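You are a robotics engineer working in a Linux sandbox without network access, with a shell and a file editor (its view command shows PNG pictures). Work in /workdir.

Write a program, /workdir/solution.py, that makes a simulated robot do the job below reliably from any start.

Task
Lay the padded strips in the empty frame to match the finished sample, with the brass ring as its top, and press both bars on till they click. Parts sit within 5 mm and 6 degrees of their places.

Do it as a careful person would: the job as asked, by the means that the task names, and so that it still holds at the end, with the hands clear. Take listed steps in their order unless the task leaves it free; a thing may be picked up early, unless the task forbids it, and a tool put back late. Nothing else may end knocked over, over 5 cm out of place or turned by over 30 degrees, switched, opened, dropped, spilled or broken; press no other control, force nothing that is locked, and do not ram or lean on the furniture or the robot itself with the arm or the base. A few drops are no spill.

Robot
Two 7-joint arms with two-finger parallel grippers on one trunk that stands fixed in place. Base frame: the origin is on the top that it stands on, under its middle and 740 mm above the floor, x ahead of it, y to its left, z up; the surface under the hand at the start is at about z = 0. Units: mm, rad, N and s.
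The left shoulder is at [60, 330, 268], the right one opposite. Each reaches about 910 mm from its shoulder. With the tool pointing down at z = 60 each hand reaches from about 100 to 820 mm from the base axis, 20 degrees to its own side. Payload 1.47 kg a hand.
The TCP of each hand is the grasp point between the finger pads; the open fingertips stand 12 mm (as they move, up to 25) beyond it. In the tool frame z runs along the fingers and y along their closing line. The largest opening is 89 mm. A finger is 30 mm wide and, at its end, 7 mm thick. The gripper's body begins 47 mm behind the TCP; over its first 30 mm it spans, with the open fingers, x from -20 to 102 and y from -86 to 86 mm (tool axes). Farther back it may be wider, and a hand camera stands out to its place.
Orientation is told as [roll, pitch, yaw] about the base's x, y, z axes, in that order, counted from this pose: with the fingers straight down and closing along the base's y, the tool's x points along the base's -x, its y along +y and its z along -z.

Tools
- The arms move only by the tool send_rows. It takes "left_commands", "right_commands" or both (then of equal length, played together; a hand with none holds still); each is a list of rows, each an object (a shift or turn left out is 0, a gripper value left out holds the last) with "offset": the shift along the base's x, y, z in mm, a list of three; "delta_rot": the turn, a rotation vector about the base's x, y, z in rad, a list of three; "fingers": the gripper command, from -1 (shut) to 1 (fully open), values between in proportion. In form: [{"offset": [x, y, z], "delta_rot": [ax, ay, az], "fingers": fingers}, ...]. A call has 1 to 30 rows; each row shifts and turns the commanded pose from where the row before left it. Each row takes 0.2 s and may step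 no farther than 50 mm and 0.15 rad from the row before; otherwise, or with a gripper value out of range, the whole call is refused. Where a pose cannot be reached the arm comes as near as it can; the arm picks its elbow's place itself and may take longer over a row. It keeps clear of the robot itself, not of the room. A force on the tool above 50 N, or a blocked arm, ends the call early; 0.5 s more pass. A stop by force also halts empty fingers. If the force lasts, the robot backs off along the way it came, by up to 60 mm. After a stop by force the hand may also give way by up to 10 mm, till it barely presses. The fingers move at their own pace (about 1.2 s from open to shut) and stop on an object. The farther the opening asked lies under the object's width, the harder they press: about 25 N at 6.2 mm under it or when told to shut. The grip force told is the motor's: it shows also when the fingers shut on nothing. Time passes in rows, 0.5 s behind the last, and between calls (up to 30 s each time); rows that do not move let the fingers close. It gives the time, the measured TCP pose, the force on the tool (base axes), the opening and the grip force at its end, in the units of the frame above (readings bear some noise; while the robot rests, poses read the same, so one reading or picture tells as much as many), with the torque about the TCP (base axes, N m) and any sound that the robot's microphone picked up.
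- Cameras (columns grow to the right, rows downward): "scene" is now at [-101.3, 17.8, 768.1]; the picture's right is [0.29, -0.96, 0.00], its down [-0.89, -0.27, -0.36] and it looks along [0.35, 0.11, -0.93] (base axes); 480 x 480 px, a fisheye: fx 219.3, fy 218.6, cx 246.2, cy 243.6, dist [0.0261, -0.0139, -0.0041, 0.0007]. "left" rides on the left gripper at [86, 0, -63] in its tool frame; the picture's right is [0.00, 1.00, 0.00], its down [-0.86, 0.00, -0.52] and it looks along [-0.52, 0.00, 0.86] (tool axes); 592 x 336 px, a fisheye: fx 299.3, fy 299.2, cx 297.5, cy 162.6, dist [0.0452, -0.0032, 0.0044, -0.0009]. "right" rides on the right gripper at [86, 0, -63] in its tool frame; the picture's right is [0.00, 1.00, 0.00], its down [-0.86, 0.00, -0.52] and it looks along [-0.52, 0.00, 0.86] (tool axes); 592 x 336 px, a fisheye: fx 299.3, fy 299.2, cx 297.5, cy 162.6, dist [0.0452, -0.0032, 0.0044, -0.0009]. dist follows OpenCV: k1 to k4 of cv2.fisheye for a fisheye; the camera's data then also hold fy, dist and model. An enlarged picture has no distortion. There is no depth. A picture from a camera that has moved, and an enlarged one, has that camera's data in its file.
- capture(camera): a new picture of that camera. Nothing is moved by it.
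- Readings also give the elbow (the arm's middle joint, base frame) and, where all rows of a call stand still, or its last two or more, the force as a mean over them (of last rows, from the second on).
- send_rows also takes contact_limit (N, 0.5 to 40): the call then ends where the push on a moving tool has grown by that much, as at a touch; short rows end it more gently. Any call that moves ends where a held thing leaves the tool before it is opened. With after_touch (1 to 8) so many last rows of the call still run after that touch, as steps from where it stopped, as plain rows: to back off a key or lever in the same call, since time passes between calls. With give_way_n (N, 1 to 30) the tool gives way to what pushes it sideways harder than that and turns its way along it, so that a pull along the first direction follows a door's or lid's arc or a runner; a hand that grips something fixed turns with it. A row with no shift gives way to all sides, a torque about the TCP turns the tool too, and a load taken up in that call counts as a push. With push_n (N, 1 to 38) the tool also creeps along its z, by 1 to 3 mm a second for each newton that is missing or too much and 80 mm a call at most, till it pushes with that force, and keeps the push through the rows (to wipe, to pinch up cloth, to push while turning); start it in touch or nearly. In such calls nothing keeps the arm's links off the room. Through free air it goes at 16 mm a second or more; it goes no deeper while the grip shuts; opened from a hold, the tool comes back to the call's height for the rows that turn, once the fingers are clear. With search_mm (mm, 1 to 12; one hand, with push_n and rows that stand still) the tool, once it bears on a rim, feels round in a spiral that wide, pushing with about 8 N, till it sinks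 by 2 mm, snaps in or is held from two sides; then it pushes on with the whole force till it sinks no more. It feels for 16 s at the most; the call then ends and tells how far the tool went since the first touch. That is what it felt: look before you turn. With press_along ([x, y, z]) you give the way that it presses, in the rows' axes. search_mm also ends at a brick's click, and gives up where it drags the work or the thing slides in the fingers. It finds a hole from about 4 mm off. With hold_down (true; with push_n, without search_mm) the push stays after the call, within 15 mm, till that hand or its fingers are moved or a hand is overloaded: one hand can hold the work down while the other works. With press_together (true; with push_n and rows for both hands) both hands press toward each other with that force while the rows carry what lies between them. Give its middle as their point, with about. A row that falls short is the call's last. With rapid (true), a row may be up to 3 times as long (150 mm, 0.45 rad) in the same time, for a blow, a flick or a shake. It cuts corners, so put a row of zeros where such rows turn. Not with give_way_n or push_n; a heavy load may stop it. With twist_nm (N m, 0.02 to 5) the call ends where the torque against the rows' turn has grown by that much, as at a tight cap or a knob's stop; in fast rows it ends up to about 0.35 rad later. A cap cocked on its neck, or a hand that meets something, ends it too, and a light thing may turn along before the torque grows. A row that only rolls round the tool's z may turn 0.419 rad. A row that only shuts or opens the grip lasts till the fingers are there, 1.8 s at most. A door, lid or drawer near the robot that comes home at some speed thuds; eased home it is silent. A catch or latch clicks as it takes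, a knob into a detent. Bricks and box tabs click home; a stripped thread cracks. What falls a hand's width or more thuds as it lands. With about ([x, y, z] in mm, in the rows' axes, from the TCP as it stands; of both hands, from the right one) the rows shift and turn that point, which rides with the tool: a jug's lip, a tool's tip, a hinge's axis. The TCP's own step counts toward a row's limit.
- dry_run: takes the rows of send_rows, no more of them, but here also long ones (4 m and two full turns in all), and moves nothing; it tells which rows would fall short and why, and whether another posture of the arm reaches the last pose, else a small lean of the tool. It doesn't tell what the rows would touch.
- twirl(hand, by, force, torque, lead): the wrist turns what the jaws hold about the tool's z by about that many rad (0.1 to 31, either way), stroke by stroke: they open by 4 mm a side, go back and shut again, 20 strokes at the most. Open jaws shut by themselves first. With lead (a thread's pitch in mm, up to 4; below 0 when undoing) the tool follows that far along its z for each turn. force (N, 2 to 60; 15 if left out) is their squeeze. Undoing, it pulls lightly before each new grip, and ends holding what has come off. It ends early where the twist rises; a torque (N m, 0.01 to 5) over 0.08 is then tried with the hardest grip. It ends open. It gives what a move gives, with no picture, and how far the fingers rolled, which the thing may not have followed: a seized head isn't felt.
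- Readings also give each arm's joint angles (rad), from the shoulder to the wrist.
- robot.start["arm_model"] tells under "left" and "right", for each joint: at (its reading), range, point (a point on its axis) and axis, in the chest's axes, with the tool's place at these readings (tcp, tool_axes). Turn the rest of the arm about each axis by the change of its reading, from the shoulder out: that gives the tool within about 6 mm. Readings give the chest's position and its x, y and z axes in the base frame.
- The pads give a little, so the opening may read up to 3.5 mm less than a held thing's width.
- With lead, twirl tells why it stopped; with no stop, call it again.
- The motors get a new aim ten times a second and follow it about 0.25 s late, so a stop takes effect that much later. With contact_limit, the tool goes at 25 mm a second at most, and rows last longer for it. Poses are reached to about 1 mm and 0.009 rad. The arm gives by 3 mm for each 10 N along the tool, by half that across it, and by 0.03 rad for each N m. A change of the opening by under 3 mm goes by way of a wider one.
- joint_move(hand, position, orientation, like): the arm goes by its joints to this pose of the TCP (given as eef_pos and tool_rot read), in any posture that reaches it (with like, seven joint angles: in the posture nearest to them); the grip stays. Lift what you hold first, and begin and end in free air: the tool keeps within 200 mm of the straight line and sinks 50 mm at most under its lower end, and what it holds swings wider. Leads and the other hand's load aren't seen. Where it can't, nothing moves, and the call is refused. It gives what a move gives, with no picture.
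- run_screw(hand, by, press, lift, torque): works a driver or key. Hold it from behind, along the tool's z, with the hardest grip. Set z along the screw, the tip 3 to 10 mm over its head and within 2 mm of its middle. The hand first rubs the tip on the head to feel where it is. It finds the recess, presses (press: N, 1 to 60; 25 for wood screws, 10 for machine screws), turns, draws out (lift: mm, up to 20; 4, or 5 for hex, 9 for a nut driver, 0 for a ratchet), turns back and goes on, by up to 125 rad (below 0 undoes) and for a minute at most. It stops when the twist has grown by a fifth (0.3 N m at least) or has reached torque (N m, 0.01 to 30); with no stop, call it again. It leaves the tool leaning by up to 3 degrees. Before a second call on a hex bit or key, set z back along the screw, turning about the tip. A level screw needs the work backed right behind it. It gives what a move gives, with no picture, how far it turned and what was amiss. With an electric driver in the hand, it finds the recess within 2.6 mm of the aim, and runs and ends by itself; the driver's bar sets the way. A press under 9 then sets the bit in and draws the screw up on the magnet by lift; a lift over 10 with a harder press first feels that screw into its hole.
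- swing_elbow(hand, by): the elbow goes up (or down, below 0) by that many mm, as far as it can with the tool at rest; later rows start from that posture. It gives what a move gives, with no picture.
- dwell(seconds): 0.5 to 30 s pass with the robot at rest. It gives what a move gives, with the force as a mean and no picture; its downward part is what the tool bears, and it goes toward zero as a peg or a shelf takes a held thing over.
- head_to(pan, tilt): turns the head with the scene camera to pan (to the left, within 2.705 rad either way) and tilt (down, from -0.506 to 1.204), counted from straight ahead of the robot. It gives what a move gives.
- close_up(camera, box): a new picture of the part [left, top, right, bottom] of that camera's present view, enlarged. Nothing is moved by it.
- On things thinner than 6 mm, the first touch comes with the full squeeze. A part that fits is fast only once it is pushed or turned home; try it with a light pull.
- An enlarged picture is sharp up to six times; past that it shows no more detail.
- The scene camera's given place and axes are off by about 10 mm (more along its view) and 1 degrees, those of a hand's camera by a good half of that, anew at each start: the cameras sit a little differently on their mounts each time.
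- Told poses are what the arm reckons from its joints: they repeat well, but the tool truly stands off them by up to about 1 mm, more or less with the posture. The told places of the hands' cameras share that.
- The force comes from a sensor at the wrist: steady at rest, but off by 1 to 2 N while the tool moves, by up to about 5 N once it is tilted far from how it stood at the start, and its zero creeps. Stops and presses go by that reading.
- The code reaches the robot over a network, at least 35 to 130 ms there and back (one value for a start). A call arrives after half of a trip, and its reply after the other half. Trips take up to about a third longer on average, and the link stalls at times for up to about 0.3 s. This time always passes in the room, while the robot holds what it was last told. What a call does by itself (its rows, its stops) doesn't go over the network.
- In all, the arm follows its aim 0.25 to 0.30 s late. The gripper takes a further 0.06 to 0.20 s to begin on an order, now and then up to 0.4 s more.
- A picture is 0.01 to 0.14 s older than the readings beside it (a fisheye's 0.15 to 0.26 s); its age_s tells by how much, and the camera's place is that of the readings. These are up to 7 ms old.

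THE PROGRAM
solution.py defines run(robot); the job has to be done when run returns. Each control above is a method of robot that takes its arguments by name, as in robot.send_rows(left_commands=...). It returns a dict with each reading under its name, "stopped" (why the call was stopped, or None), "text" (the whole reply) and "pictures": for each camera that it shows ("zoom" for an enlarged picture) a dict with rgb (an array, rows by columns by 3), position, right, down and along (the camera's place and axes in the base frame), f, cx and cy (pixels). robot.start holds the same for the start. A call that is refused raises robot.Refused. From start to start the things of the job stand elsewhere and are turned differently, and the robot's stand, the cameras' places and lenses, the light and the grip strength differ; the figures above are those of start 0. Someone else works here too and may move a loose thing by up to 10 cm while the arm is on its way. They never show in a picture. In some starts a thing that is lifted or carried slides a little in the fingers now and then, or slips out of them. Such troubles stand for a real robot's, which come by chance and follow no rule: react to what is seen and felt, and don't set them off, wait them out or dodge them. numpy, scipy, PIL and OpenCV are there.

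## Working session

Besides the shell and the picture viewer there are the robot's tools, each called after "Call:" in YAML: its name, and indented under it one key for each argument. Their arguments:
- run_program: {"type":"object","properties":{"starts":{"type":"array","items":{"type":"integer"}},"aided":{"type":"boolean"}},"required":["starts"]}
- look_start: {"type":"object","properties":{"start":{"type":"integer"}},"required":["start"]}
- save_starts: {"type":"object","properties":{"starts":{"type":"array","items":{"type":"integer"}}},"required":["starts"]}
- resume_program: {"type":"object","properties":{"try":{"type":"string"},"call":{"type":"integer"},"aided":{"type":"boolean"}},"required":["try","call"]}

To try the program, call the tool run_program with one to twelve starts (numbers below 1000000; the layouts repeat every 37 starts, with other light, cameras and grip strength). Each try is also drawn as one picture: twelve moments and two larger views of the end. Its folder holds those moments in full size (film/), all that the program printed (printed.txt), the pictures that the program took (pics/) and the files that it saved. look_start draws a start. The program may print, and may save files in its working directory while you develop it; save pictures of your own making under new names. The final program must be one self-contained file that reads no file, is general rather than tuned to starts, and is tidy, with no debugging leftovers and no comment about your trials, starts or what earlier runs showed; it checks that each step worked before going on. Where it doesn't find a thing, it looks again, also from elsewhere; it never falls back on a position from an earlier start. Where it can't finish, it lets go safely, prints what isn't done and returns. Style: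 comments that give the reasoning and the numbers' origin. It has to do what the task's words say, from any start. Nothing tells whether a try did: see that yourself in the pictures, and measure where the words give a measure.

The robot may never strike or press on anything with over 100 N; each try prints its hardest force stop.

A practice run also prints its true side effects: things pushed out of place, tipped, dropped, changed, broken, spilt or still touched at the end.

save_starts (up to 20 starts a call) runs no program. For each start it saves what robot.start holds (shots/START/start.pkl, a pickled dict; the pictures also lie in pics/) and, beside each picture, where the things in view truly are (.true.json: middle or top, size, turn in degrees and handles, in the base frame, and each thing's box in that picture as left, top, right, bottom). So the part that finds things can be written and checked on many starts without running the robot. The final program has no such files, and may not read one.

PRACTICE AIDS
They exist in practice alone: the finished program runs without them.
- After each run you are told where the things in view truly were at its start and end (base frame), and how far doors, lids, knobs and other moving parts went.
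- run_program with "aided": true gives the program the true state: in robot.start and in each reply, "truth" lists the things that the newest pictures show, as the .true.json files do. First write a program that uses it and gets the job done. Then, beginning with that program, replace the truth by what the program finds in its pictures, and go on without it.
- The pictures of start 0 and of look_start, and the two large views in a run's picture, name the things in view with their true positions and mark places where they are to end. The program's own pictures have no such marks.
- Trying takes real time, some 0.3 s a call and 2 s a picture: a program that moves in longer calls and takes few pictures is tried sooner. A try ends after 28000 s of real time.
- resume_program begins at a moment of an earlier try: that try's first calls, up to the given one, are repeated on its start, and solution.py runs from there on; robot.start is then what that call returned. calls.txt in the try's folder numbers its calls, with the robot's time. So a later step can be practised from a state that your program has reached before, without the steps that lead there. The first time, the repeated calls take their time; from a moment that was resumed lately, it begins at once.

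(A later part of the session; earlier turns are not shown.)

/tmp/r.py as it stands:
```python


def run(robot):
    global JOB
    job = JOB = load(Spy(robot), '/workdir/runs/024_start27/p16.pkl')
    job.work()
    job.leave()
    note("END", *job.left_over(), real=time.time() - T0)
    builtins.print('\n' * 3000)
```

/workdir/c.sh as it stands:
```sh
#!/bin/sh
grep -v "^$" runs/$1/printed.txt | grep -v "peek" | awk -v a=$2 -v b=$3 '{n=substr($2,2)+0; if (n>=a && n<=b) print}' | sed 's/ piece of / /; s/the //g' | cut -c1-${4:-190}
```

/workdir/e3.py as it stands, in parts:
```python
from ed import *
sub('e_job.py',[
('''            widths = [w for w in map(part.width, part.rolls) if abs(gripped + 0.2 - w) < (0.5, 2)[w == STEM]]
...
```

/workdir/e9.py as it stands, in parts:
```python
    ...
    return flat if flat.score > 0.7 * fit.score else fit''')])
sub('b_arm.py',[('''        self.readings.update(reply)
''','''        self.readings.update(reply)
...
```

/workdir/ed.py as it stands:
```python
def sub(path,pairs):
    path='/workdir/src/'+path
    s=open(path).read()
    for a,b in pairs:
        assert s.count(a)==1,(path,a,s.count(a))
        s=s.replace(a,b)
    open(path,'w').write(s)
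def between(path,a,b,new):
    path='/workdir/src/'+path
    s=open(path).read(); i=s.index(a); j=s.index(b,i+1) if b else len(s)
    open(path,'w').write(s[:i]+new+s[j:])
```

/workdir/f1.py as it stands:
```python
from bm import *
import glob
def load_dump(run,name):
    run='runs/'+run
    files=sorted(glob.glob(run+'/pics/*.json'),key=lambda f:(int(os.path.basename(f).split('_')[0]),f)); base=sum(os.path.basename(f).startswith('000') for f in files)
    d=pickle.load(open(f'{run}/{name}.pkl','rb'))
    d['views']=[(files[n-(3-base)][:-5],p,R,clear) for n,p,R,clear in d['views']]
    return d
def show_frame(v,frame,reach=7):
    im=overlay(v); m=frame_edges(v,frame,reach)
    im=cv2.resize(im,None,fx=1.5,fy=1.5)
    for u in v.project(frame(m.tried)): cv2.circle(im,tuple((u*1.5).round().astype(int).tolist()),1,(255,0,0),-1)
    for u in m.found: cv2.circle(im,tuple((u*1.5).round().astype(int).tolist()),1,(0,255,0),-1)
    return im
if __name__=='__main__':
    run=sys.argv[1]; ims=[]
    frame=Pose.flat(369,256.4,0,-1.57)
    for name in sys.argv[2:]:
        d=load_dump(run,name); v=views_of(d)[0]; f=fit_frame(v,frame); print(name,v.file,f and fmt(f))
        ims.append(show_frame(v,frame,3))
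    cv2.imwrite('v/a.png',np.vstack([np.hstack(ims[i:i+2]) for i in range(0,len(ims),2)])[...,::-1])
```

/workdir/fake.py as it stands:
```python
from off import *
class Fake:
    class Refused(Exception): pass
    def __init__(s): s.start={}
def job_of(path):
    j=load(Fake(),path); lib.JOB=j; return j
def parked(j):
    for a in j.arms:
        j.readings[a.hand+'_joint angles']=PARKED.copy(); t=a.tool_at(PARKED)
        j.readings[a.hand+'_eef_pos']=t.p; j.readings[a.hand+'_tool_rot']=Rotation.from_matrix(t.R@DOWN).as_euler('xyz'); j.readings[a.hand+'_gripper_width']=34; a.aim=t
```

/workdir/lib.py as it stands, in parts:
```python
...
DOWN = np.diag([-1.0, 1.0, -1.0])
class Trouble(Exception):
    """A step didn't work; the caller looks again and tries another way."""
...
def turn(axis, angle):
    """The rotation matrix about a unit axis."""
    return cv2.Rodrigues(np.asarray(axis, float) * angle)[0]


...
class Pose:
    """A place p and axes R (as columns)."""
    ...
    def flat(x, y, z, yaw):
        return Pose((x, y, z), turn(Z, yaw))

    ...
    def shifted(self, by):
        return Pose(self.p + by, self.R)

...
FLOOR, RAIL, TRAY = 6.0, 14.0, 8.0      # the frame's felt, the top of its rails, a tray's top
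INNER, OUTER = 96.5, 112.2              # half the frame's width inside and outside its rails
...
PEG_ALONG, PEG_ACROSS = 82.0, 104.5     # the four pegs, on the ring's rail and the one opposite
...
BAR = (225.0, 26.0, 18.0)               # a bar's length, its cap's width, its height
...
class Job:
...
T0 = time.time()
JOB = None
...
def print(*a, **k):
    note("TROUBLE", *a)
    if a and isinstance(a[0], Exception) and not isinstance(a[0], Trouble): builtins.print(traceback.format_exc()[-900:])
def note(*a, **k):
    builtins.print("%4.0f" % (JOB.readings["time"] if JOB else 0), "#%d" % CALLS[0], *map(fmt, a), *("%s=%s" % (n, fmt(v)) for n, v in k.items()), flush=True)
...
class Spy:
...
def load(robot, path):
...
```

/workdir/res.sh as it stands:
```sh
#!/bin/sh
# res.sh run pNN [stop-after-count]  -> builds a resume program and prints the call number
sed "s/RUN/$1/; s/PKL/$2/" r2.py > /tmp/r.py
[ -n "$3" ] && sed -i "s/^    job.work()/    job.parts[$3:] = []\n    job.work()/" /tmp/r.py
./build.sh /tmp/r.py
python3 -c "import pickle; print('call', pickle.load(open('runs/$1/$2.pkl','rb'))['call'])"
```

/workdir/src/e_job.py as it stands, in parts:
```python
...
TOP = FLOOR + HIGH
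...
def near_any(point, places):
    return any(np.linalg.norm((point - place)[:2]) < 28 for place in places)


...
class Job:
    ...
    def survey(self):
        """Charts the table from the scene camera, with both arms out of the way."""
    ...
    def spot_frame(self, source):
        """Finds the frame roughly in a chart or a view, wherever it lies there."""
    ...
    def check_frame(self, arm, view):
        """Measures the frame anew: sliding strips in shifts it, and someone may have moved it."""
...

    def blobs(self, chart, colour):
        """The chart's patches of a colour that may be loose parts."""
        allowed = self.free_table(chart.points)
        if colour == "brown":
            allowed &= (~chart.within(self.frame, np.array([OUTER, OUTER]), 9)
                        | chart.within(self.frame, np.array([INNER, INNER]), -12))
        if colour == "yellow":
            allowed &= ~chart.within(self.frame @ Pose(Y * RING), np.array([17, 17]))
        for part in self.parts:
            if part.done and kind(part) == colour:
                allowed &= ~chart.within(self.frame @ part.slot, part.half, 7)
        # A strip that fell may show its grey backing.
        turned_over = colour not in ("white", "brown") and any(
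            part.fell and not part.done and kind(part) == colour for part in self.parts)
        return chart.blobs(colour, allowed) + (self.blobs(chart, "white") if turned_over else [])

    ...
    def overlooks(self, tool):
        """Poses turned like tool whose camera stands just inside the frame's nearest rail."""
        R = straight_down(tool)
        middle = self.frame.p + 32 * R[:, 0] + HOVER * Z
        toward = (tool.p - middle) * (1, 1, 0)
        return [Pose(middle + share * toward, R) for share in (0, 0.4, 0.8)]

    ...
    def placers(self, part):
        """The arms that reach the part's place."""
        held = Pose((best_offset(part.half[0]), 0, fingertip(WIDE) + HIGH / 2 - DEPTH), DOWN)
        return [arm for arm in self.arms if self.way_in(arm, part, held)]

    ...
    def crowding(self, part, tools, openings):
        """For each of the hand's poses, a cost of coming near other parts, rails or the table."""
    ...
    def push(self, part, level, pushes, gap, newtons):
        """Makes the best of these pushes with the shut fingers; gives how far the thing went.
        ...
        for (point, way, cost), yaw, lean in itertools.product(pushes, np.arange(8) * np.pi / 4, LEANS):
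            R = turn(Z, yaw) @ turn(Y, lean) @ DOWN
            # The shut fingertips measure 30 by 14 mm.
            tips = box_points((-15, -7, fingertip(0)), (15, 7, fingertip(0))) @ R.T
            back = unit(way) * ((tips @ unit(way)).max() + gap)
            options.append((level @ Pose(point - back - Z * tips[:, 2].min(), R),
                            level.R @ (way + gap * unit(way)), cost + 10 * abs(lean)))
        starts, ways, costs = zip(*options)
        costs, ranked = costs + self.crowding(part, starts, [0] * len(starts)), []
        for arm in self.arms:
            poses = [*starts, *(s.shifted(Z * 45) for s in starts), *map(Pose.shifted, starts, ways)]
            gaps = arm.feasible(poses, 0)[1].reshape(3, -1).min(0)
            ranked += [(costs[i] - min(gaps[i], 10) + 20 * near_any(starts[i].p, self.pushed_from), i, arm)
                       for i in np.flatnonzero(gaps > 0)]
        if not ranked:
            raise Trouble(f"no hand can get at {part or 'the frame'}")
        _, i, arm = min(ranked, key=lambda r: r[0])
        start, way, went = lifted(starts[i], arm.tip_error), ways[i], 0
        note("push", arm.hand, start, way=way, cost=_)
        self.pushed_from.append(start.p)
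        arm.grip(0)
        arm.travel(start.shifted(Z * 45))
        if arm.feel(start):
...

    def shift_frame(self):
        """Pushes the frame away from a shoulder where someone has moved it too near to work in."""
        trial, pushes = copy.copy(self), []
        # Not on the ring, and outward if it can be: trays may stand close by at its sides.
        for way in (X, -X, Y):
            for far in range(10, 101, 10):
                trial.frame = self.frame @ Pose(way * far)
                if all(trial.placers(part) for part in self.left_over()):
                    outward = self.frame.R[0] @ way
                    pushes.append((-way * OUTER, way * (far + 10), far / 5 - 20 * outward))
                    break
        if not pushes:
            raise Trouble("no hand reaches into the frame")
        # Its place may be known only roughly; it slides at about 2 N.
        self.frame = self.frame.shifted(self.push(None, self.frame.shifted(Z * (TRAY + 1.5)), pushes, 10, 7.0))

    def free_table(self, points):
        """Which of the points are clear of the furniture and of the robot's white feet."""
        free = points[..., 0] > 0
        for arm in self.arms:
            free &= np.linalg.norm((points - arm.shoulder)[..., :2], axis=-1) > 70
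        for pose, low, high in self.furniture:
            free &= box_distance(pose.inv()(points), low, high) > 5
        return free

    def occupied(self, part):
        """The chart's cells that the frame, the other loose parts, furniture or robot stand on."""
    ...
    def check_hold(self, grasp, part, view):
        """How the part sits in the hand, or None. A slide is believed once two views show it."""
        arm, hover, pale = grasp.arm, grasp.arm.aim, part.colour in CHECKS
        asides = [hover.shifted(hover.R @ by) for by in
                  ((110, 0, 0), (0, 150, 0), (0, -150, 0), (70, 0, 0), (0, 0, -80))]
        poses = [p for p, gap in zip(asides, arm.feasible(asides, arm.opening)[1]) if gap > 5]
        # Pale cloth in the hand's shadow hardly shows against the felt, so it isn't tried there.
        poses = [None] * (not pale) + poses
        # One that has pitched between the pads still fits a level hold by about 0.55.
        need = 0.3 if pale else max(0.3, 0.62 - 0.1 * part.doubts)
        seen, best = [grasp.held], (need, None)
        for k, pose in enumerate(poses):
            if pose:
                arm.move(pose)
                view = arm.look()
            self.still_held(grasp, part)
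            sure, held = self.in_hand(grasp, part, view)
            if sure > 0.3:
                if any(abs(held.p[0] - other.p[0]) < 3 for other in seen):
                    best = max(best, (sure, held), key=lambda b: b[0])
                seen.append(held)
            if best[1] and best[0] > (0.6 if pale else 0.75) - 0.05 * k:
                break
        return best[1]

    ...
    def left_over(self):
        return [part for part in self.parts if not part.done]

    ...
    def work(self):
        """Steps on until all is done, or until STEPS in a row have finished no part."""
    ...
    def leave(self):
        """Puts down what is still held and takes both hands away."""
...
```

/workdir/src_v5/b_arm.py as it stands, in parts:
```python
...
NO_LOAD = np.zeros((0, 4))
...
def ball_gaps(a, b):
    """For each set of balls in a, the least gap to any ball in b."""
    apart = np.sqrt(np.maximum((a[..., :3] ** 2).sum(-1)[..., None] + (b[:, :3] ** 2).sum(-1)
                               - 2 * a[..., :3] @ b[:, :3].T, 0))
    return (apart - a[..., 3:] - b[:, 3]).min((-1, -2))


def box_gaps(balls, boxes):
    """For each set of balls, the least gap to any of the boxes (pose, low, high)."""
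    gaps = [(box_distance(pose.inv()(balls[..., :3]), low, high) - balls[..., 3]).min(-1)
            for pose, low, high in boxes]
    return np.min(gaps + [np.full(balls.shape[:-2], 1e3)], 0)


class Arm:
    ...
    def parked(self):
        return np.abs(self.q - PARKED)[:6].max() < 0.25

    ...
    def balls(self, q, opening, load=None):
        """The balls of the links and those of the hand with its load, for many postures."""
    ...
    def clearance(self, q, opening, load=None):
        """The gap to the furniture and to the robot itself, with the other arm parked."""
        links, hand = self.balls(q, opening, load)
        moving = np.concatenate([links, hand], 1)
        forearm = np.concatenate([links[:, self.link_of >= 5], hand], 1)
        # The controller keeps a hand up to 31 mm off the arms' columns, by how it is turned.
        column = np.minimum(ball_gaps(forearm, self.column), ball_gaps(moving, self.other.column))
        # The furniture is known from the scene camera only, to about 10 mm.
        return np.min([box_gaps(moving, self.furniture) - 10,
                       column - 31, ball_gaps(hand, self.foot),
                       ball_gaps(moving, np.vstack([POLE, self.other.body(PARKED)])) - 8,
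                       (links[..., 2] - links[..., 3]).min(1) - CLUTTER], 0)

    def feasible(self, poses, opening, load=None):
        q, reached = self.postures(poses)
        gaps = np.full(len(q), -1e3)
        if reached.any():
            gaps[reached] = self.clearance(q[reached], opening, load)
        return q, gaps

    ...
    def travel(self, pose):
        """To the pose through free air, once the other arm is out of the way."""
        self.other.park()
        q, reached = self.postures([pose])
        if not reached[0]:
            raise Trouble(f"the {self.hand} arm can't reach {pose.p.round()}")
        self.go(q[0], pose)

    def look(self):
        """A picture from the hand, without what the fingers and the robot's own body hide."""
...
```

```bash
cd /workdir && cp -r src src_v6 && cat > /tmp/e.py <<'EOF'
from ed import *
sub('b_arm.py',[('''        # The furniture is known from the scene camera only, to about 10 mm.
        return np.min([box_gaps(moving, self.furniture) - 10,
                       column - 31, ball_gaps(hand, self.foot),
''','''        # Lower down it reckons with wide open fingers, and keeps those 45 mm off an arm's foot.
        foot = ball_gaps(self.balls(q, 89, NO_LOAD)[1], self.other.foot)
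        # The furniture is known from the scene camera only, to about 10 mm.
        return np.min([box_gaps(moving, self.furniture) - 10, column - 31, foot - 45,
''')])
sub('e_job.py',[
('''        costs, ranked = costs + self.crowding(part, starts, [0] * len(starts)), []
''','''        # A push that is needed again from the same place hasn't worked.
        costs += 3 * self.crowding(part, starts, [0] * len(starts)) + [
            20 * sum(near_any(start.p, [p]) for p in self.pushed_from) for start in starts]
        ranked = []
'''),
('''            ranked += [(costs[i] - min(gaps[i], 10) + 20 * near_any(starts[i].p, self.pushed_from), i, arm)
                       for i in np.flatnonzero(gaps > 0)]
''','''            ranked += [(costs[i] - min(gaps[i], 10) / 2, i, arm) for i in np.flatnonzero(gaps > 0)]
'''),
('''    def blobs(self, chart, colour):
''','''    def look_at_frame(self):
        """Measures the frame with an empty hand."""
        for _ in range(2):
            poses = [self.overlooks(self.frame @ Pose(R=turn(Z, a) @ DOWN))[0]
                     for a in np.arange(4) * np.pi / 2]
            ways = [(np.abs(q - arm.q).max() + 2 * arm.parked, arm, pose) for arm in self.arms
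                    for pose, q, gap in zip(poses, *arm.feasible(poses, arm.opening)) if gap > 5]
            if ways:
                _, arm, pose = min(ways, key=lambda way: way[0])
                arm.travel(pose)
                if self.check_frame(arm, arm.look()):
                    return
        self.survey()
        self.spot_frame(self.chart)

    def blobs(self, chart, colour):
''')])
between('e_job.py','    def shift_frame(self):','    def free_table(','''    def shift_frame(self):
        """Pushes the frame away from a shoulder where someone has moved it too near to work in."""
        self.look_at_frame()
        note("frame", self.frame)
        if self.placers(self.left_over()[0]):
            return
        trial, pushes = copy.copy(self), []
        # Outward if it can be, as trays stand close by at its sides; no farther than is needed.
        for way in (Y, X, -X):
            for far in range(5, 101, 5):
                trial.frame = self.frame @ Pose(way * far)
                if all(trial.placers(part) for part in self.left_over()):
                    # On the inside of the leading rail or bar it runs straighter than pushed
                    # from behind. The fingers stay above the trays and the felt.
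                    for at, z, cost in ((INNER, TRAY + 1.5, 0), (-OUTER, TRAY + 1.5, 5)):
                        if at > 0 and way[1] and self.parts[-2].done:
                            at, z = PEG_ACROSS - BAR[1] / 2, TOP + 2
                        pushes.append((way * at + Z * z, way * (far + 6),
                                       cost + far / 5 - 20 * self.frame.R[0] @ way))
                    break
        if not pushes:
            raise Trouble("no hand reaches into the frame")
        # It slides at about 2 N.
        self.frame = self.frame.shifted(self.push(None, self.frame, pushes, 6, 7.0))

''')
EOF
PYTHONPATH=. python3 /tmp/e.py && ./build.sh r1.py && python3 - <<'EOF'
from fake import *
import pickle
j=job_of('runs/038_start104/p05.pkl'); parked(j); arm=j.arms[0]
for x,y,yaw,g,t in pickle.load(open('runs/039_start104/probe.pkl','rb')):
    if 'row 1,' in t or 'row 1 ' in t or g[0]<-500: continue
    zs=85-4*np.arange(14)
    q,gg=arm.feasible([Pose.flat(x,y,z,yaw)@Pose(R=DOWN) for z in zs],30)
    print(x,y,yaw,'mine first bad row',(np.flatnonzero(gg<0)[:1]+1),t[:50])
EOF
OMP_NUM_THREADS=1 cat j3.py
```

```text
190 -330 0.8 mine first bad row [1] left hand would fall short: row 12, 13, 14 (row 12
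200 -330 1.48 mine first bad row [9] left hand would fall short: row 10, 11, 12, 13, 14
200 -330 0.8 mine first bad row [12] every row is in reach
200 -330 2.3 mine first bad row [11] every row is in reach
210 -330 1.48 mine first bad row [12] left hand would fall short: row 12, 13, 14 (row 12
210 -330 0.8 mine first bad row [] every row is in reach
210 -330 2.3 mine first bad row [] every row is in reach
220 -330 1.48 mine first bad row [] every row is in reach
220 -330 0.8 mine first bad row [] every row is in reach
220 -330 2.3 mine first bad row [] every row is in reach
230 -330 1.48 mine first bad row [] every row is in reach
230 -330 0.8 mine first bad row [] every row is in reach
230 -330 2.3 mine first bad row [] every row is in reach
170 -260 1.48 mine first bad row [8] left hand would fall short: row 14 (row 14: the ar
190 -260 1.48 mine first bad row [13] every row is in reach
190 -260 2.3 mine first bad row [11] left hand would fall short: row 13, 14 (row 13: th
150 -200 1.48 mine first bad row [1] every row is in reach
150 -200 2.3 mine first bad row [] every row is in reach
from fake import *
import sys
j=job_of('runs/036_start56/p17.pkl'); parked(j); j.furniture[:]=[]
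def ok(arm,part,held,PA,show=False):
    for tool in j.slot_tools(part, held):
        presses = [Pose(tool.p + tool.R[:, 0] * (held.p[0] + along), tool.R) for along in (0, PA, -PA)[:3 if part.is_bar else 1]]
        poses = j.overlooks(tool) + [tool, lifted(tool, 40)] + presses
        q, gaps = arm.feasible(poses, part.size[1] + 8, NO_LOAD)
        if show: print(arm.hand, fmt(tool), gaps.round())
        if gaps[3:].min()>0 and gaps[:3].max()>5: return True
for x in range(260,420,20):
    row=[]
    for y in list(range(-340,-190,20))+list(range(200,350,20)):
        j.frame=Pose.flat(x,y,0,-1.57); bad=[]
        for k,part in enumerate(j.parts):
            if k not in (0,1,2,3,13,15,16,18): continue
            best=min(0,68-part.half[0]); depth=CAP+2 if part.is_bar else DEPTH
            held=Pose((best,0,fingertip(part.size[1])-depth+9),DOWN)
            if not any(ok(a,part,held,30) for a in j.arms): bad.append(k)
        row.append(','.join(map(str,bad))[:7] or '.')
    print(x,' '.join('%-7s'%r for r in row),flush=True)
part=j.parts[18]; held=Pose((-44.5,0,fingertip(26)-8+9),DOWN)
for xy in ((340,-300),(300,-300),(380,-340)):
    j.frame=Pose.flat(*xy,0,-1.57)
    for a in j.arms: ok(a,part,held,30,True)
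print(j.arms[0].limits)
```

```bash
cd /workdir && cat > j7.py <<'EOF'
from fake import *
import sys
j=job_of('runs/036_start56/p17.pkl'); parked(j); j.furniture[:]=[]
class Stop(Exception): pass
out=[]
def note(*a,**k):
    if a[0]=='push': out.append((a[1][0],k['way'].round().astype(int)[:2].tolist(),round(float(np.arccos(-a[2].R[2,2])),2),int((a[2].p-j.frame.p)[0]))); raise Stop
lib.note=note
lib.Job.look_at_frame=lambda s:None
for p in j.parts: p.done=False; p.pose=None
for x in (260,280,300,320,340):
    row=[]
    for y in [int(v) for v in sys.argv[1:]]:
        j.frame=Pose.flat(x,y,0,-1.57)
        bad=[k for k,p in enumerate(j.parts) if not j.placers(p)]
        if not bad: row.append('.'); continue
        for p in j.parts[:bad[0]]: p.done=True; p.pose=j.frame@p.slot
        try: j.shift_frame()
        except Stop: row.append(str(bad[0])+str(out[-1]).replace(' ','').replace("'",''))
        except Trouble as e: row.append(str(e)[:12])
        for p in j.parts: p.done=False; p.pose=None
    print(x,' '.join('%-24s'%r for r in row),flush=True)
EOF
export OMP_NUM_THREADS=1; (python3 j7.py -330 -300 -270 -240 -210 > /tmp/a.txt &  python3 j7.py 210 240 270 300 330 > /tmp/b.txt; wait); cat /tmp/a.txt /tmp/b.txt
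```

```text
260 no hand reac             0(l,[62,0],0.0,83)       0(l,[62,0],0.0,83)       0(l,[57,0],0.0,83)       18(l,[37,0],0.3,-128)   
280 0(r,[102,0],0.0,83)      0(l,[42,0],0.0,83)       0(l,[42,0],0.0,83)       0(l,[37,0],0.0,83)       18(l,[17,0],0.0,-133)   
300 7(r,[77,0],0.0,83)       3(l,[22,0],0.0,83)       1(l,[22,0],0.0,83)       18(l,[17,0],0.3,-128)    .                       
320 0(r,[62,0],0.0,83)       .                        .                        .                        .                       
340 0(r,[42,0],0.0,83)       .                        .                        .                        .                       
260 18(r,[37,0],0.3,-128)    0(l,[57,0],0.0,83)       0(l,[67,0],0.0,83)       0(l,[67,0],0.0,83)       0(l,[112,0],0.0,83)     
280 18(r,[17,0],0.0,-133)    18(r,[37,0],0.3,-128)    0(l,[47,0],0.0,83)       0(l,[47,0],0.0,83)       0(l,[92,0],0.0,83)      
300 .                        18(r,[17,0],0.3,-128)    15(r,[27,0],0.3,-128)    11(l,[27,0],0.0,83)      9(l,[72,0],0.0,83)      
320 .                        .                        .                        .                        18(r,[52,0],0.3,-125)   
340 .                        .                        .                        .                        18(r,[32,0],0.0,-133)   
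```

```bash
cd /workdir && cat > /tmp/e.py <<'EOF'
from ed import *
between('e_job.py','''        # Outward if it can be, as trays''','''        if not pushes:''','''        for way in (Y, X, -X):
            for far in range(5, 101, 5):
                trial.frame = self.frame @ Pose(way * far)
                if all(trial.placers(part) for part in self.left_over()):
                    # Outward if it can be, as trays stand close by at its sides; but it
                    # should stay within 50 mm of its place.
                    cost = far / 5 - 20 * self.frame.R[0] @ way + 25 * (far > 40)
                    # Drawn by the inside of its leading rail or bar, it runs straighter than
                    # pushed from behind. The fingertips stay above the felt and the trays.
                    ahead = way * INNER + Z * (TRAY + 1.5)
                    if way[1] and self.parts[-2].done:
                        ahead = way * (PEG_ACROSS - BAR[1] / 2) + Z * (TOP + 2)
                    pushes += [(ahead, way * (far + 6), cost),
                               (Z * (TRAY + 1.5) - way * OUTER, way * (far + 6), cost + 5)]
                    break
''')
EOF
PYTHONPATH=. python3 /tmp/e.py && ./res.sh 038_start81 prep 4
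```

```text
call 61
```

Call:
resume_program:
  try: "038_start81"
  call: 61

```text
start 81: the program ran to its end; ended at 512 s after 275 calls; force stops 0; side effects: none; picture: runs/040_start81/film.png
truly, at the start (base frame, mm): patchwork frame middle [354.0, -278.0, 11.0], turned -88.0 degrees; long padded strip middle [193.0, -47.0, 9.0], turned -89.0 degrees; short padded strip middle [142.0, -258.0, 9.0], turned 152.0 degrees; short padded strip middle [279.0, 150.0, 17.0], turned 72.0 degrees; short padded strip middle [140.0, -12.0, 9.0], turned -84.0 degrees; long padded strip middle [341.0, 62.0, 17.0], turned -90.0 degrees; short padded strip middle [260.0, 35.0, 17.0], turned 12.0 degrees; short padded strip middle [389.0, 82.0, 17.0], turned -90.0 degrees; long padded strip middle [245.0, -78.0, 17.0], turned 105.0 degrees; short padded strip middle [638.0, -78.0, 9.0], turned -137.0 degrees; padded square middle [419.0, -61.0, 17.0], turned 13.0 degrees; short padded strip middle [274.0, -500.0, 17.0], turned -62.0 degrees; long padded strip middle [373.0, -449.0, 17.0], turned 54.0 degrees; long padded strip middle [335.0, -731.0, 15.0], turned -98.0 degrees; short padded strip middle [168.0, -436.0, 9.0], turned -43.0 degrees; long padded strip middle [153.0, -558.0, 9.0], turned -48.0 degrees
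truly, at the end (base frame, mm): patchwork frame middle [322.0, -286.0, 11.0], turned -89.0 degrees; long padded strip middle [193.0, -47.0, 9.0], turned -89.0 degrees; short padded strip middle [142.0, -258.0, 9.0], turned 152.0 degrees; short padded strip middle [309.0, -353.0, 15.0], turned 1.0 degrees; short padded strip middle [140.0, -12.0, 9.0], turned -84.0 degrees; long padded strip middle [220.0, -298.0, 15.0], turned -89.0 degrees; short padded strip middle [260.0, 35.0, 17.0], turned 12.0 degrees; short padded strip middle [392.0, 82.0, 17.0], turned -89.0 degrees; long padded strip middle [245.0, -78.0, 17.0], turned 105.0 degrees; short padded strip middle [309.0, -372.0, 15.0], turned 1.0 degrees; padded square middle [419.0, -61.0, 17.0], turned 13.0 degrees; short padded strip middle [274.0, -500.0, 17.0], turned -62.0 degrees; long padded strip middle [373.0, -449.0, 17.0], turned 54.0 degrees; long padded strip middle [335.0, -731.0, 15.0], turned -98.0 degrees; short padded strip middle [168.0, -436.0, 9.0], turned -43.0 degrees; long padded strip middle [240.0, -298.0, 15.0], turned -89.0 degrees
```

```bash
cd /workdir && ./c.sh 040_start81 61 300 200 | grep -v "locate\| look \|   way\|in hand\| end <\|level <" | head -70; sed -n 40,53p runs/038_start81/calls.txt
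```

```text
  77 #62 refused <258.8 124.7 1100.2|0.931 -0.455 1.091> <410.6 -88.7 360.0|-0.000 0.000 -2.954> q=[6.9 -0.9 0.8 5.7 0.3 5.2 10.2] to=[8.7 2.6 0 13.4 0 15.5 10.6]
  84 #66 frame <282.6 -285.0 0.0|0.000 0.000 -1.548>
  84 #66 push left <366.0 -283.1 33.7|0.000 0.000 -1.548> way=[32 0.7 0] cost=-20.99
 107 #79 fit white 172 mm <340.9 62.7 17.0|-0.000 0.000 1.574> q=0.85 L=173.78 o=0.91 e=[1 1] truth=None
 113 #82 grip left <340.6 80.5 45.8|0.002 0.002 -1.569> want=[340.8 80.7 45.4] width=19.60 direct=True skew=False
 122 #89 TROUBLE white 172 mm doesn't sit in fingers as it was taken
 125 #90 set down [350 0 0.8] <337.4 -12.6 37.8|0.000 0.000 0.785> way=0
 132 #93 down <337.1 -12.3 62.7|-0.005 -0.003 0.786> want=[337.4 -12.6 37.8] force=[0 -0.1 -0.2]
 147 #105 fit white 172 mm <349.4 0.5 30.9|-0.027 -0.128 0.799> q=0.74 L=176.26 o=0.92 e=[1 1] truth=None
 156 #111 grip left <333.0 -14.8 56.8|-0.026 -0.126 0.801> want=[333.9 -14.4 56.8] width=18.80 direct=True skew=False
 157 #112 TROUBLE fingers shut to 18.8 mm on white 172 mm
 168 #120 fit white 172 mm <350.4 1.0 28.2|-0.145 -0.138 0.804> q=0.89 L=177.24 o=0.95 e=[1 1] truth=None
 176 #125 grip left <332.8 -11.8 54.1|-0.136 -0.138 0.801> want=[332.4 -11.8 53.6] width=19.60 direct=True skew=False
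 185 #132 TROUBLE white 172 mm doesn't sit in fingers as it was taken
 188 #133 set down [320 0 1.2] <313.2 -16.4 37.9|0.000 0.000 1.178> way=0
 198 #137 down <313.1 -16.7 44.9|-0.005 -0.005 1.178> want=[313.2 -16.4 37.9] force=[0 0.6 0.8]
 210 #145 fit white 172 mm <319.7 -1.1 17.0|-0.000 0.000 1.178> q=0.85 L=172.59 o=0.84 e=[1 1] truth=None
 221 #150 grip left <326.7 15.9 45.0|0.002 -0.007 -1.969> want=[326.6 15.5 45.4] width=19.60 direct=True skew=False
 229 #157 TROUBLE white 172 mm doesn't sit in fingers as it was taken
 232 #158 set down [350 30 3.5] <366.8 37.0 37.1|0.000 0.000 -2.749> way=0
 239 #161 down <367.3 36.3 62.8|0.000 0.002 -2.751> want=[366.8 37 37.1] force=[-0.4 0.2 1.4]
 252 #170 fit white 172 mm <349.0 30.2 30.8|-0.079 -0.140 0.397> q=0.77 L=172.01 o=0.95 e=[1 1] truth=None
 259 #174 grip left <360.8 37.8 61.4|0.082 0.147 -2.751> want=[361 37.6 61.4] width=19.60 direct=True skew=False
 267 #181 TROUBLE white 172 mm doesn't sit in fingers as it was taken
 270 #182 set down [380 30 0.8] <367.2 17.2 37.3|0.000 0.000 0.785> way=0
 277 #185 down <367.4 16.7 64.5|-0.002 -0.004 0.785> want=[367.2 17.2 37.3] force=[-0.2 0.1 1.4]
 289 #194 fit white 172 mm <374.0 32.8 28.3|-0.121 -0.117 0.683> q=0.68 L=170.44 o=0.51 e=[1 1] truth=None
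 297 #199 grip left <355.1 22.6 53.7|-0.125 -0.121 0.680> want=[355.4 22.1 54.2] width=19.60 direct=True skew=False
 305 #206 frame <307.4 -284.6 0.0|0.000 0.000 -1.547>
 305 #206 lay <222.2 -314.4 43.3|-0.000 -0.000 1.581> rise=1.20 tight=False aside=3.50
 318 #213 press 3.00 high=0.00 force=[0.3 0.1 0.6]
 320 #214 saved 15 real=477.23
 338 #225 fit white 152 mm <638.7 -77.1 9.0|0.000 -0.001 0.752> q=0.89 L=151.71 o=0.93 e=[1 1] truth=None
 344 #228 grip right <632.9 -82.5 38.6|0.000 0.000 0.750> want=[632.8 -82.6 37.3] width=19.60 direct=True skew=False
 355 #236 frame <306.0 -284.7 0.0|0.000 0.000 -1.548>
 355 #236 lay <315.7 -371.4 44.8|-0.000 0.002 -3.122> rise=1.20 tight=False aside=3.50
 369 #246 press 3.00 high=0.10 force=[0 0.3 0.5]
 371 #247 saved 16 real=549.32
 392 #263 fit pink 132 mm <153.6 -557.5 9.0|-0.000 -0.000 2.304> q=0.96 L=130.90 o=0.78 e=[1 1] truth=None
 398 #266 grip right <154.1 -558.1 37.7|0.000 0.002 -0.841> want=[153.6 -557.5 37.3] width=19.60 direct=False skew=False
 399 #267 set down [350 0 1.2] <350.3 0.7 37.7|0.000 0.000 1.178> way=0
 409 #271 down <351.2 -0.3 61.7|0.000 -0.004 1.178> want=[350.3 0.7 37.7] force=[0.4 0.5 0]
 409 #271 TROUBLE pink 132 mm met something above table
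 413 #273 set down [350 30 1.6] <350.0 30.7 37.7|0.000 0.000 1.571> way=0
 419 #276 down <349.8 30.6 45.9|-0.005 0.000 1.571> want=[350 30.7 37.7] force=[0.5 0.1 0.9]
 437 #288 fit pink 132 mm <350.1 30.7 17.0|-0.000 0.000 1.575> q=0.97 L=133.19 o=0.91 e=[1 1] truth=None
 443 #291 grip left <350.6 30.3 45.9|-0.002 0.000 -1.569> want=[350.1 30.7 45.4] width=19.60 direct=True skew=False
 450 #295 frame <307.2 -285.6 0.0|0.000 0.000 -1.550>
 450 #295 lay <241.1 -296.7 43.1|-0.000 0.018 1.591> rise=7.15 tight=False aside=3.50
40 55.4 s joint_move
41 56.5 s dwell
42 56.6 s capture
43 58.8 s joint_move
44 59.9 s dwell
45 60.0 s capture
46 62.3 s joint_move
47 63.4 s dwell
48 63.5 s capture
49 65.0 s joint_move
50 66.3 s send_rows
51 67.1 s send_rows
52 69.6 s send_rows
53 71.0 s send_rows
```

```bash
cd /workdir && ./c.sh 040_start81 80 210 200 | grep "in hand\|TROUBLE\|grip"; ls runs/040_start81/*hand* | head; cat f8.py; ls runs/040_start81/pics | head -20
```

```text
 113 #82 grip left <340.6 80.5 45.8|0.002 0.002 -1.569> want=[340.8 80.7 45.4] width=19.60 direct=True skew=False
 122 #89 in hand <-17.9 0.0 28.8|0.000 0.000 3.142> <-82.1 -0.4 28.6|0.000 -0.001 3.140> sure=0.54
 122 #89 TROUBLE white 172 mm doesn't sit in fingers as it was taken
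 156 #111 grip left <333.0 -14.8 56.8|-0.026 -0.126 0.801> want=[333.9 -14.4 56.8] width=18.80 direct=True skew=False
 157 #112 TROUBLE fingers shut to 18.8 mm on white 172 mm
 176 #125 grip left <332.8 -11.8 54.1|-0.136 -0.138 0.801> want=[332.4 -11.8 53.6] width=19.60 direct=True skew=False
 185 #132 in hand <-17.7 0.0 28.9|0.000 0.000 0.000> <-81.0 0.1 28.7|-0.000 0.000 -0.002> sure=0.63
 185 #132 TROUBLE white 172 mm doesn't sit in fingers as it was taken
 221 #150 grip left <326.7 15.9 45.0|0.002 -0.007 -1.969> want=[326.6 15.5 45.4] width=19.60 direct=True skew=False
 229 #157 in hand <-18.2 0.0 28.1|0.000 0.000 3.142> <-76.0 -0.3 28.3|-0.000 0.000 3.137> sure=0.53
 229 #157 TROUBLE white 172 mm doesn't sit in fingers as it was taken
 259 #174 grip left <360.8 37.8 61.4|0.082 0.147 -2.751> want=[361 37.6 61.4] width=19.60 direct=True skew=False
 267 #181 in hand <-18.1 0.0 28.3|0.000 0.000 3.142> <-74.8 -0.4 28.2|-0.001 0.001 3.130> sure=0.46
 267 #181 TROUBLE white 172 mm doesn't sit in fingers as it was taken
 297 #199 grip left <355.1 22.6 53.7|-0.125 -0.121 0.680> want=[355.4 22.1 54.2] width=19.60 direct=True skew=False
 305 #206 in hand <-17.9 -0.0 28.0|0.000 0.000 0.000> <-17.8 0.3 28.3|-0.000 0.000 -0.014> sure=0.31
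runs/040_start81/d089_hand.pkl
runs/040_start81/d132_hand.pkl
runs/040_start81/d157_hand.pkl
runs/040_start81/d181_hand.pkl
runs/040_start81/d206_hand.pkl
runs/040_start81/d236_hand.pkl
runs/040_start81/d295_hand.pkl
runs/040_start81/d323_hand.pkl
# show the views of dumps
from f1 import *
run=sys.argv[1]; ims=[]
for name in sys.argv[2:]:
    d=load_dump(run,os.path.basename(glob.glob(f'runs/{run}/d{int(name):03d}_*.pkl')[0])[:-4])
    ims+=[overlay(v) for v in views_of(d)]
ims+=[ims[0]*0]*(-len(ims)%3)
cv2.imwrite('v/a.png',np.vstack([np.hstack(ims[i:i+3]) for i in range(0,len(ims),3)])[...,::-1])
074_zoom.json
074_zoom.png
080_left.json
080_left.png
092_left.json
092_left.png
097_left.json
097_left.png
106_left.json
106_left.png
109_left.json
109_left.png
120_left.json
120_left.png
124_left.json
124_left.png
128_left.json
128_left.png
141_left.json
141_left.png
```

```bash
cd /workdir && cat f1.py | head -50; python3 f8.py 040_start81 89 132 157 181 206 236
```

```text
from bm import *
import glob
def load_dump(run,name):
    run='runs/'+run
    files=sorted(glob.glob(run+'/pics/*.json'),key=lambda f:(int(os.path.basename(f).split('_')[0]),f)); base=sum(os.path.basename(f).startswith('000') for f in files)
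    d=pickle.load(open(f'{run}/{name}.pkl','rb'))
    d['views']=[(files[n-(3-base)][:-5],p,R,clear) for n,p,R,clear in d['views']]
    return d
def show_frame(v,frame,reach=7):
    im=overlay(v); m=frame_edges(v,frame,reach)
    im=cv2.resize(im,None,fx=1.5,fy=1.5)
    for u in v.project(frame(m.tried)): cv2.circle(im,tuple((u*1.5).round().astype(int).tolist()),1,(255,0,0),-1)
    for u in m.found: cv2.circle(im,tuple((u*1.5).round().astype(int).tolist()),1,(0,255,0),-1)
    return im
if __name__=='__main__':
    run=sys.argv[1]; ims=[]
    frame=Pose.flat(369,256.4,0,-1.57)
    for name in sys.argv[2:]:
        d=load_dump(run,name); v=views_of(d)[0]; f=fit_frame(v,frame); print(name,v.file,f and fmt(f))
        ims.append(show_frame(v,frame,3))
    cv2.imwrite('v/a.png',np.vstack([np.hstack(ims[i:i+2]) for i in range(0,len(ims),2)])[...,::-1])
```

View /workdir/v/a.png

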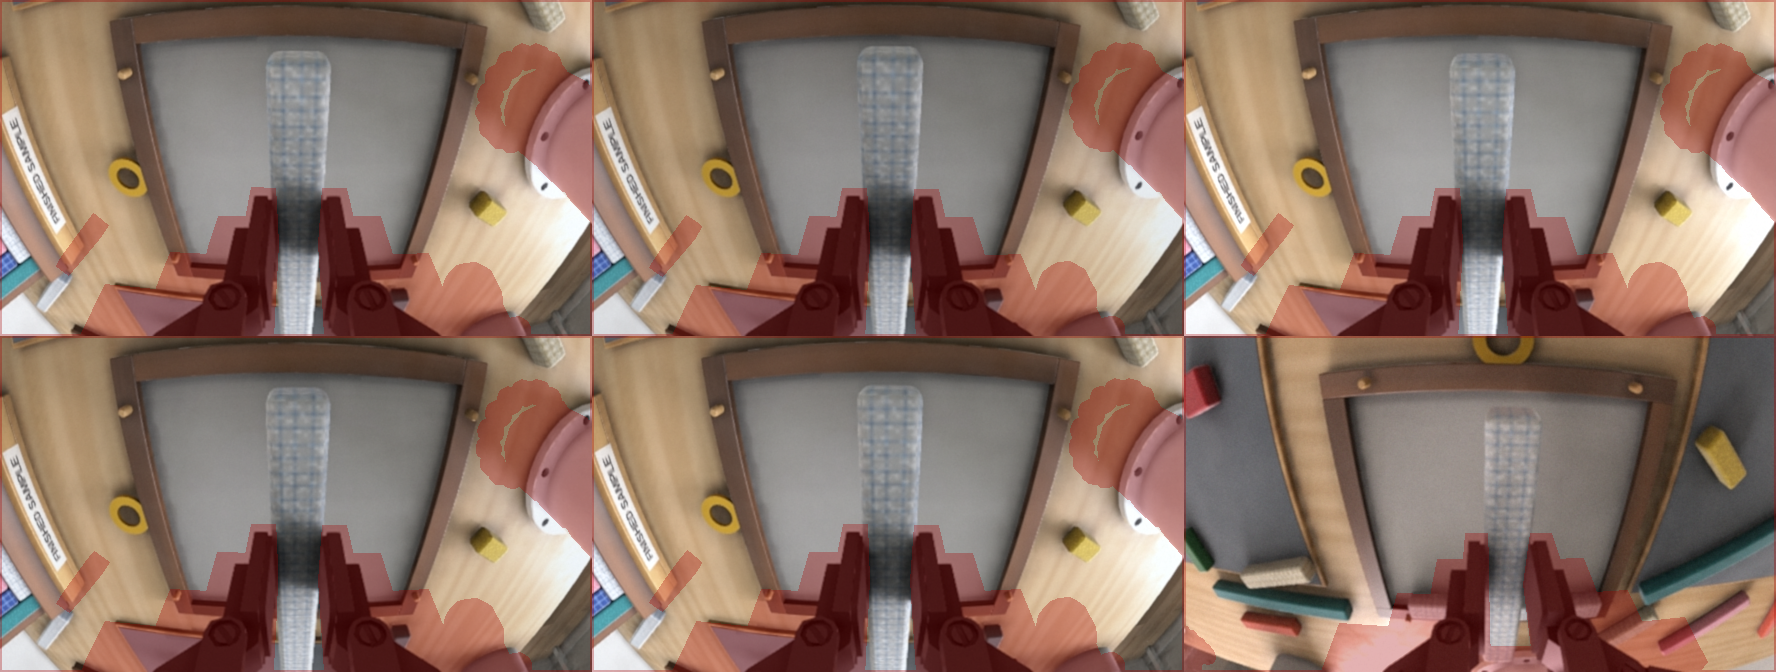

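```bash
cd /workdir && cat > /tmp/e.py <<'EOF'
from ed import *
sub('e_job.py',[('''        asides = [hover.shifted(hover.R @ by) for by in
                  ((110, 0, 0), (0, 150, 0), (0, -150, 0), (70, 0, 0), (0, 0, -80))]
''','''        # The first four put the part's end against something else than the felt.
        asides = [hover.shifted(hover.R @ by) for by in ((110, 0, 0), (0, 150, 0), (0, -150, 0),
                                                         (-230, 0, 0), (70, 0, 0), (0, 0, -80))]
''')])
EOF
PYTHONPATH=. python3 /tmp/e.py && cat > r2.py <<'EOF'


class Enough(BaseException): pass
def run(robot):
    global JOB, save
    job = JOB = load(Spy(robot), '/workdir/runs/RUN/PKL.pkl')
    _save = save
    def save(job, name):
        _save(job, name)
        if sum(p.done for p in job.parts) >= STOPAT: raise Enough
    try: job.work()
    except Enough: pass
    job.leave()
    note("END", *job.left_over(), real=time.time() - T0)
    builtins.print('\n' * 3000)
EOF
cat > res.sh <<'EOF'
#!/bin/sh
# res.sh run pNN [stop-after-count]  -> builds a resume program and prints the call number
sed "s/RUN/$1/; s/PKL/$2/; s/STOPAT/${3:-99}/" r2.py > /tmp/r.py
./build.sh /tmp/r.py
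python3 -c "import pickle; print('call', pickle.load(open('runs/$1/$2.pkl','rb'))['call'])"
EOF
./res.sh 038_start81 prep
```

```text
call 61
```

Call:
resume_program:
  try: "038_start81"
  call: 61

```text
start 81: the program ran to its end; ended at 1119 s after 668 calls; force stops 0; side effects: none; picture: runs/041_start81/film.png
truly, at the start (base frame, mm): patchwork frame middle [354.0, -278.0, 11.0], turned -88.0 degrees; long padded strip middle [193.0, -47.0, 9.0], turned -89.0 degrees; short padded strip middle [142.0, -258.0, 9.0], turned 152.0 degrees; short padded strip middle [279.0, 150.0, 17.0], turned 72.0 degrees; short padded strip middle [140.0, -12.0, 9.0], turned -84.0 degrees; long padded strip middle [341.0, 62.0, 17.0], turned -90.0 degrees; short padded strip middle [260.0, 35.0, 17.0], turned 12.0 degrees; short padded strip middle [389.0, 82.0, 17.0], turned -90.0 degrees; long padded strip middle [245.0, -78.0, 17.0], turned 105.0 degrees; short padded strip middle [638.0, -78.0, 9.0], turned -137.0 degrees; padded square middle [419.0, -61.0, 17.0], turned 13.0 degrees; short padded strip middle [274.0, -500.0, 17.0], turned -62.0 degrees; long padded strip middle [373.0, -449.0, 17.0], turned 54.0 degrees; long padded strip middle [335.0, -731.0, 15.0], turned -98.0 degrees; short padded strip middle [168.0, -436.0, 9.0], turned -43.0 degrees; long padded strip middle [153.0, -558.0, 9.0], turned -48.0 degrees
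truly, at the end (base frame, mm): patchwork frame middle [327.0, -285.0, 11.0], turned -89.0 degrees; long padded strip middle [398.0, -283.0, 15.0], turned -89.0 degrees; short padded strip middle [311.0, -312.0, 15.0], turned -179.0 degrees; short padded strip middle [312.0, -352.0, 15.0], turned 1.0 degrees; short padded strip middle [300.0, -240.0, 15.0], turned 1.0 degrees; long padded strip middle [226.0, -298.0, 15.0], turned 91.0 degrees; short padded strip middle [300.0, -260.0, 15.0], turned -179.0 degrees; short padded strip middle [300.0, -220.0, 15.0], turned 1.0 degrees; long padded strip middle [265.0, -297.0, 15.0], turned 91.0 degrees; short padded strip middle [313.0, -372.0, 15.0], turned 1.0 degrees; padded square middle [311.0, -286.0, 15.0], turned 1.0 degrees; short padded strip middle [300.0, -200.0, 15.0], turned 1.0 degrees; long padded strip middle [285.0, -297.0, 15.0], turned 91.0 degrees; long padded strip middle [377.0, -285.0, 15.0], turned -89.0 degrees; short padded strip middle [312.0, -332.0, 15.0], turned 1.0 degrees; long padded strip middle [245.0, -298.0, 15.0], turned 91.0 degrees
```

```bash
cd /workdir; grep -E "TROUBLE|DROP|END|push|refused" runs/041_start81/printed.txt | cut -c1-170; ./c.sh 041_start81 80 100 200 | grep "in hand"
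```

```text
  83 #65 push left <366.0 -283.1 33.7|0.000 0.000 -1.548> way=[37 0.8 0] cost=-19.99
 383 #255 TROUBLE the left arm finds no free way
 383 #255 TROUBLE the left arm finds no free way
 383 #255 TROUBLE the left arm finds no free way
 426 #263 refused <370.8 80.7 360.9|-0.003 0.000 3.009> <259.1 -125.0 1099.8|-0.862 -0.591 -1.217> q=[9.4 1.4 -0.2 15 0 15.1 10.5] to=[8 -1 0 6 0 5 8.5]
 429 #265 TROUBLE the left arm finds no free way
 441 #268 TROUBLE the left arm finds no free way
 458 #276 TROUBLE the cream piece of 72 mm isn't where it seemed to be
1119 #729 END real=1551.14
 132 #91 in hand <-18.4 -0.0 27.7|0.000 0.000 3.142> <-18.5 -0.2 27.5|0.000 0.000 3.139> sure=0.96
```

View /workdir/runs/041_start81/film.png

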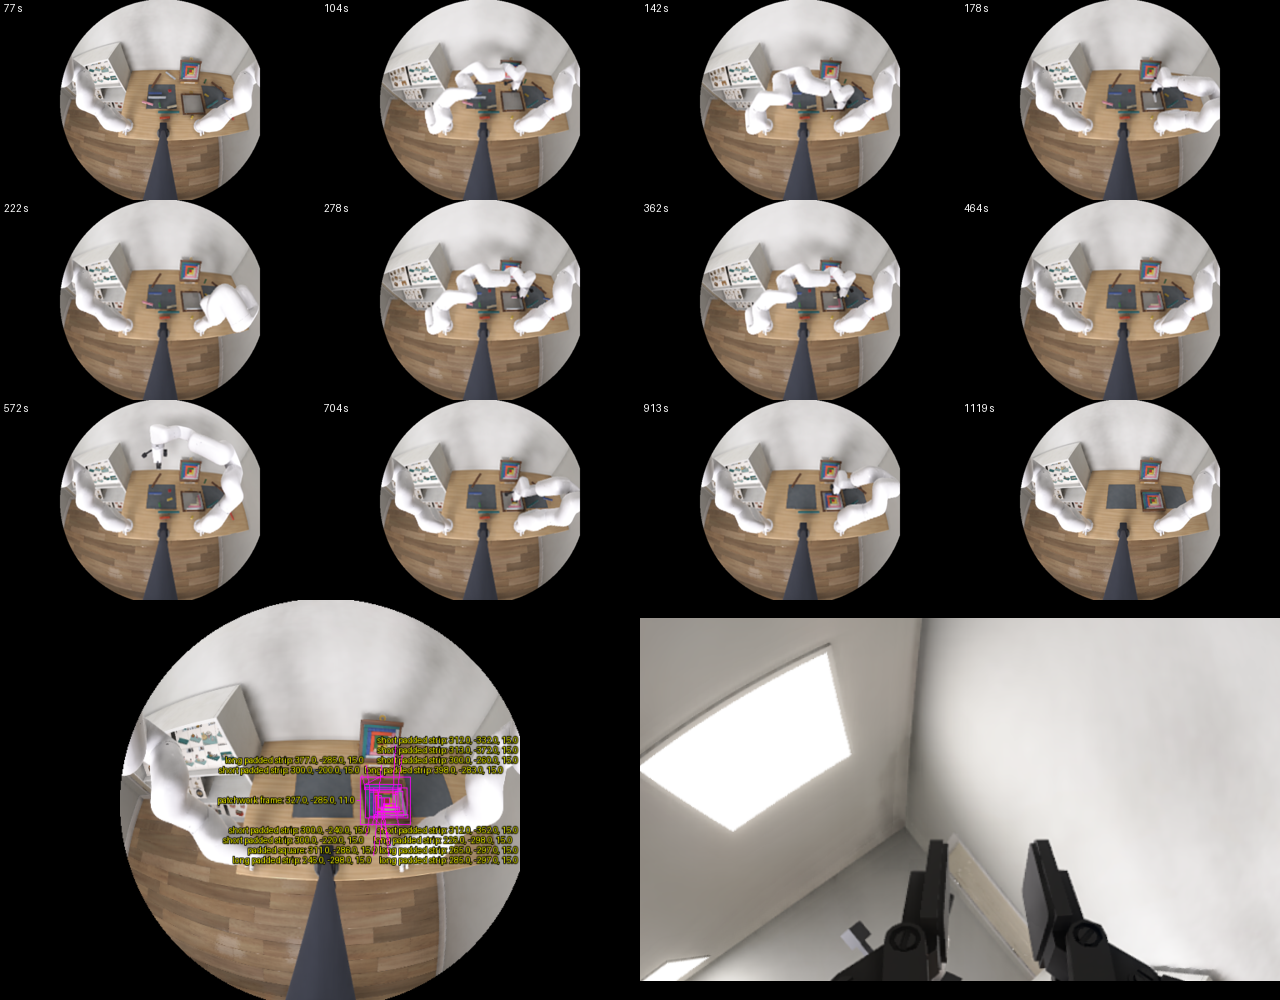

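```bash
cd /workdir && ./c.sh 041_start81 245 290 210 | grep -v "   way" | head -40
```

```text
 375 #250 end <265.4 -295.7 49.5|-0.009 0.010 1.592> want=[265.8 -296.3 50.1] force=[-0.1 -0.5 0] turn=[-0.002 0.009 0.002]
 381 #254 press 3.00 high=0.10 force=[0.4 -0.4 0.4]
 383 #255 saved 4 real=457.68
 383 #255 look left z=170.00 slant=0.50 side=0.45 across=0.63
 383 #255 TROUBLE left arm finds no free way
 383 #255 look left z=250.00 slant=0.50 side=0.00 across=0.50
 383 #255 TROUBLE left arm finds no free way
 383 #255 look left z=250.00 slant=0.50 side=-0.45 across=0.45
 383 #255 TROUBLE left arm finds no free way
 383 #255 look right z=250.00 slant=0.50 side=0.45 across=0.29
 423 #261 locate cream 72 mm ('<232.5 446.6 13.0|0.000 0.000 1.583>', '61.61', '-0.02', np.int64(1))
 423 #261 look left z=250.00 slant=0.50 side=0.00 across=0.50
 426 #263 refused <370.8 80.7 360.9|-0.003 0.000 3.009> <259.1 -125.0 1099.8|-0.862 -0.591 -1.217> q=[9.4 1.4 -0.2 15 0 15.1 10.5] to=[8 -1 0 6 0 5 8.5]
 429 #265 TROUBLE left arm finds no free way
 429 #265 look left z=250.00 slant=0.50 side=-0.45 across=0.29
 441 #268 locate cream 72 mm ('<250.1 449.8 13.0|0.000 0.000 1.547>', '97.53', '0.56', np.int64(1))
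 441 #268 look left z=250.00 slant=0.50 side=-0.45 across=0.45
 441 #268 TROUBLE left arm finds no free way
 441 #268 look left z=250.00 slant=0.50 side=-0.45 across=0.29
 449 #271 locate cream 72 mm ('<250.4 448.8 13.0|0.000 0.000 1.564>', '95.87', '0.57', np.int64(1))
 449 #271 look right z=250.00 slant=0.25 side=0.45 across=0.25
 458 #276 locate cream 72 mm ('<233.6 449.7 13.0|0.000 0.000 1.529>', '75.21', '0.02', np.int64(1))
 458 #276 TROUBLE cream 72 mm isn't where it seemed to be
 474 #285 look right z=115.00 slant=0.50 side=-0.45 across=0.50
 477 #288 locate cream 72 mm ('<167.4 -436.9 13.0|0.000 0.000 2.391>', '70.29', '0.85', np.int64(1)) ('<167.5 -436.9 13.0|0.000 0.000 2.390>', '70.29', '0.85', np.int64(1))
```

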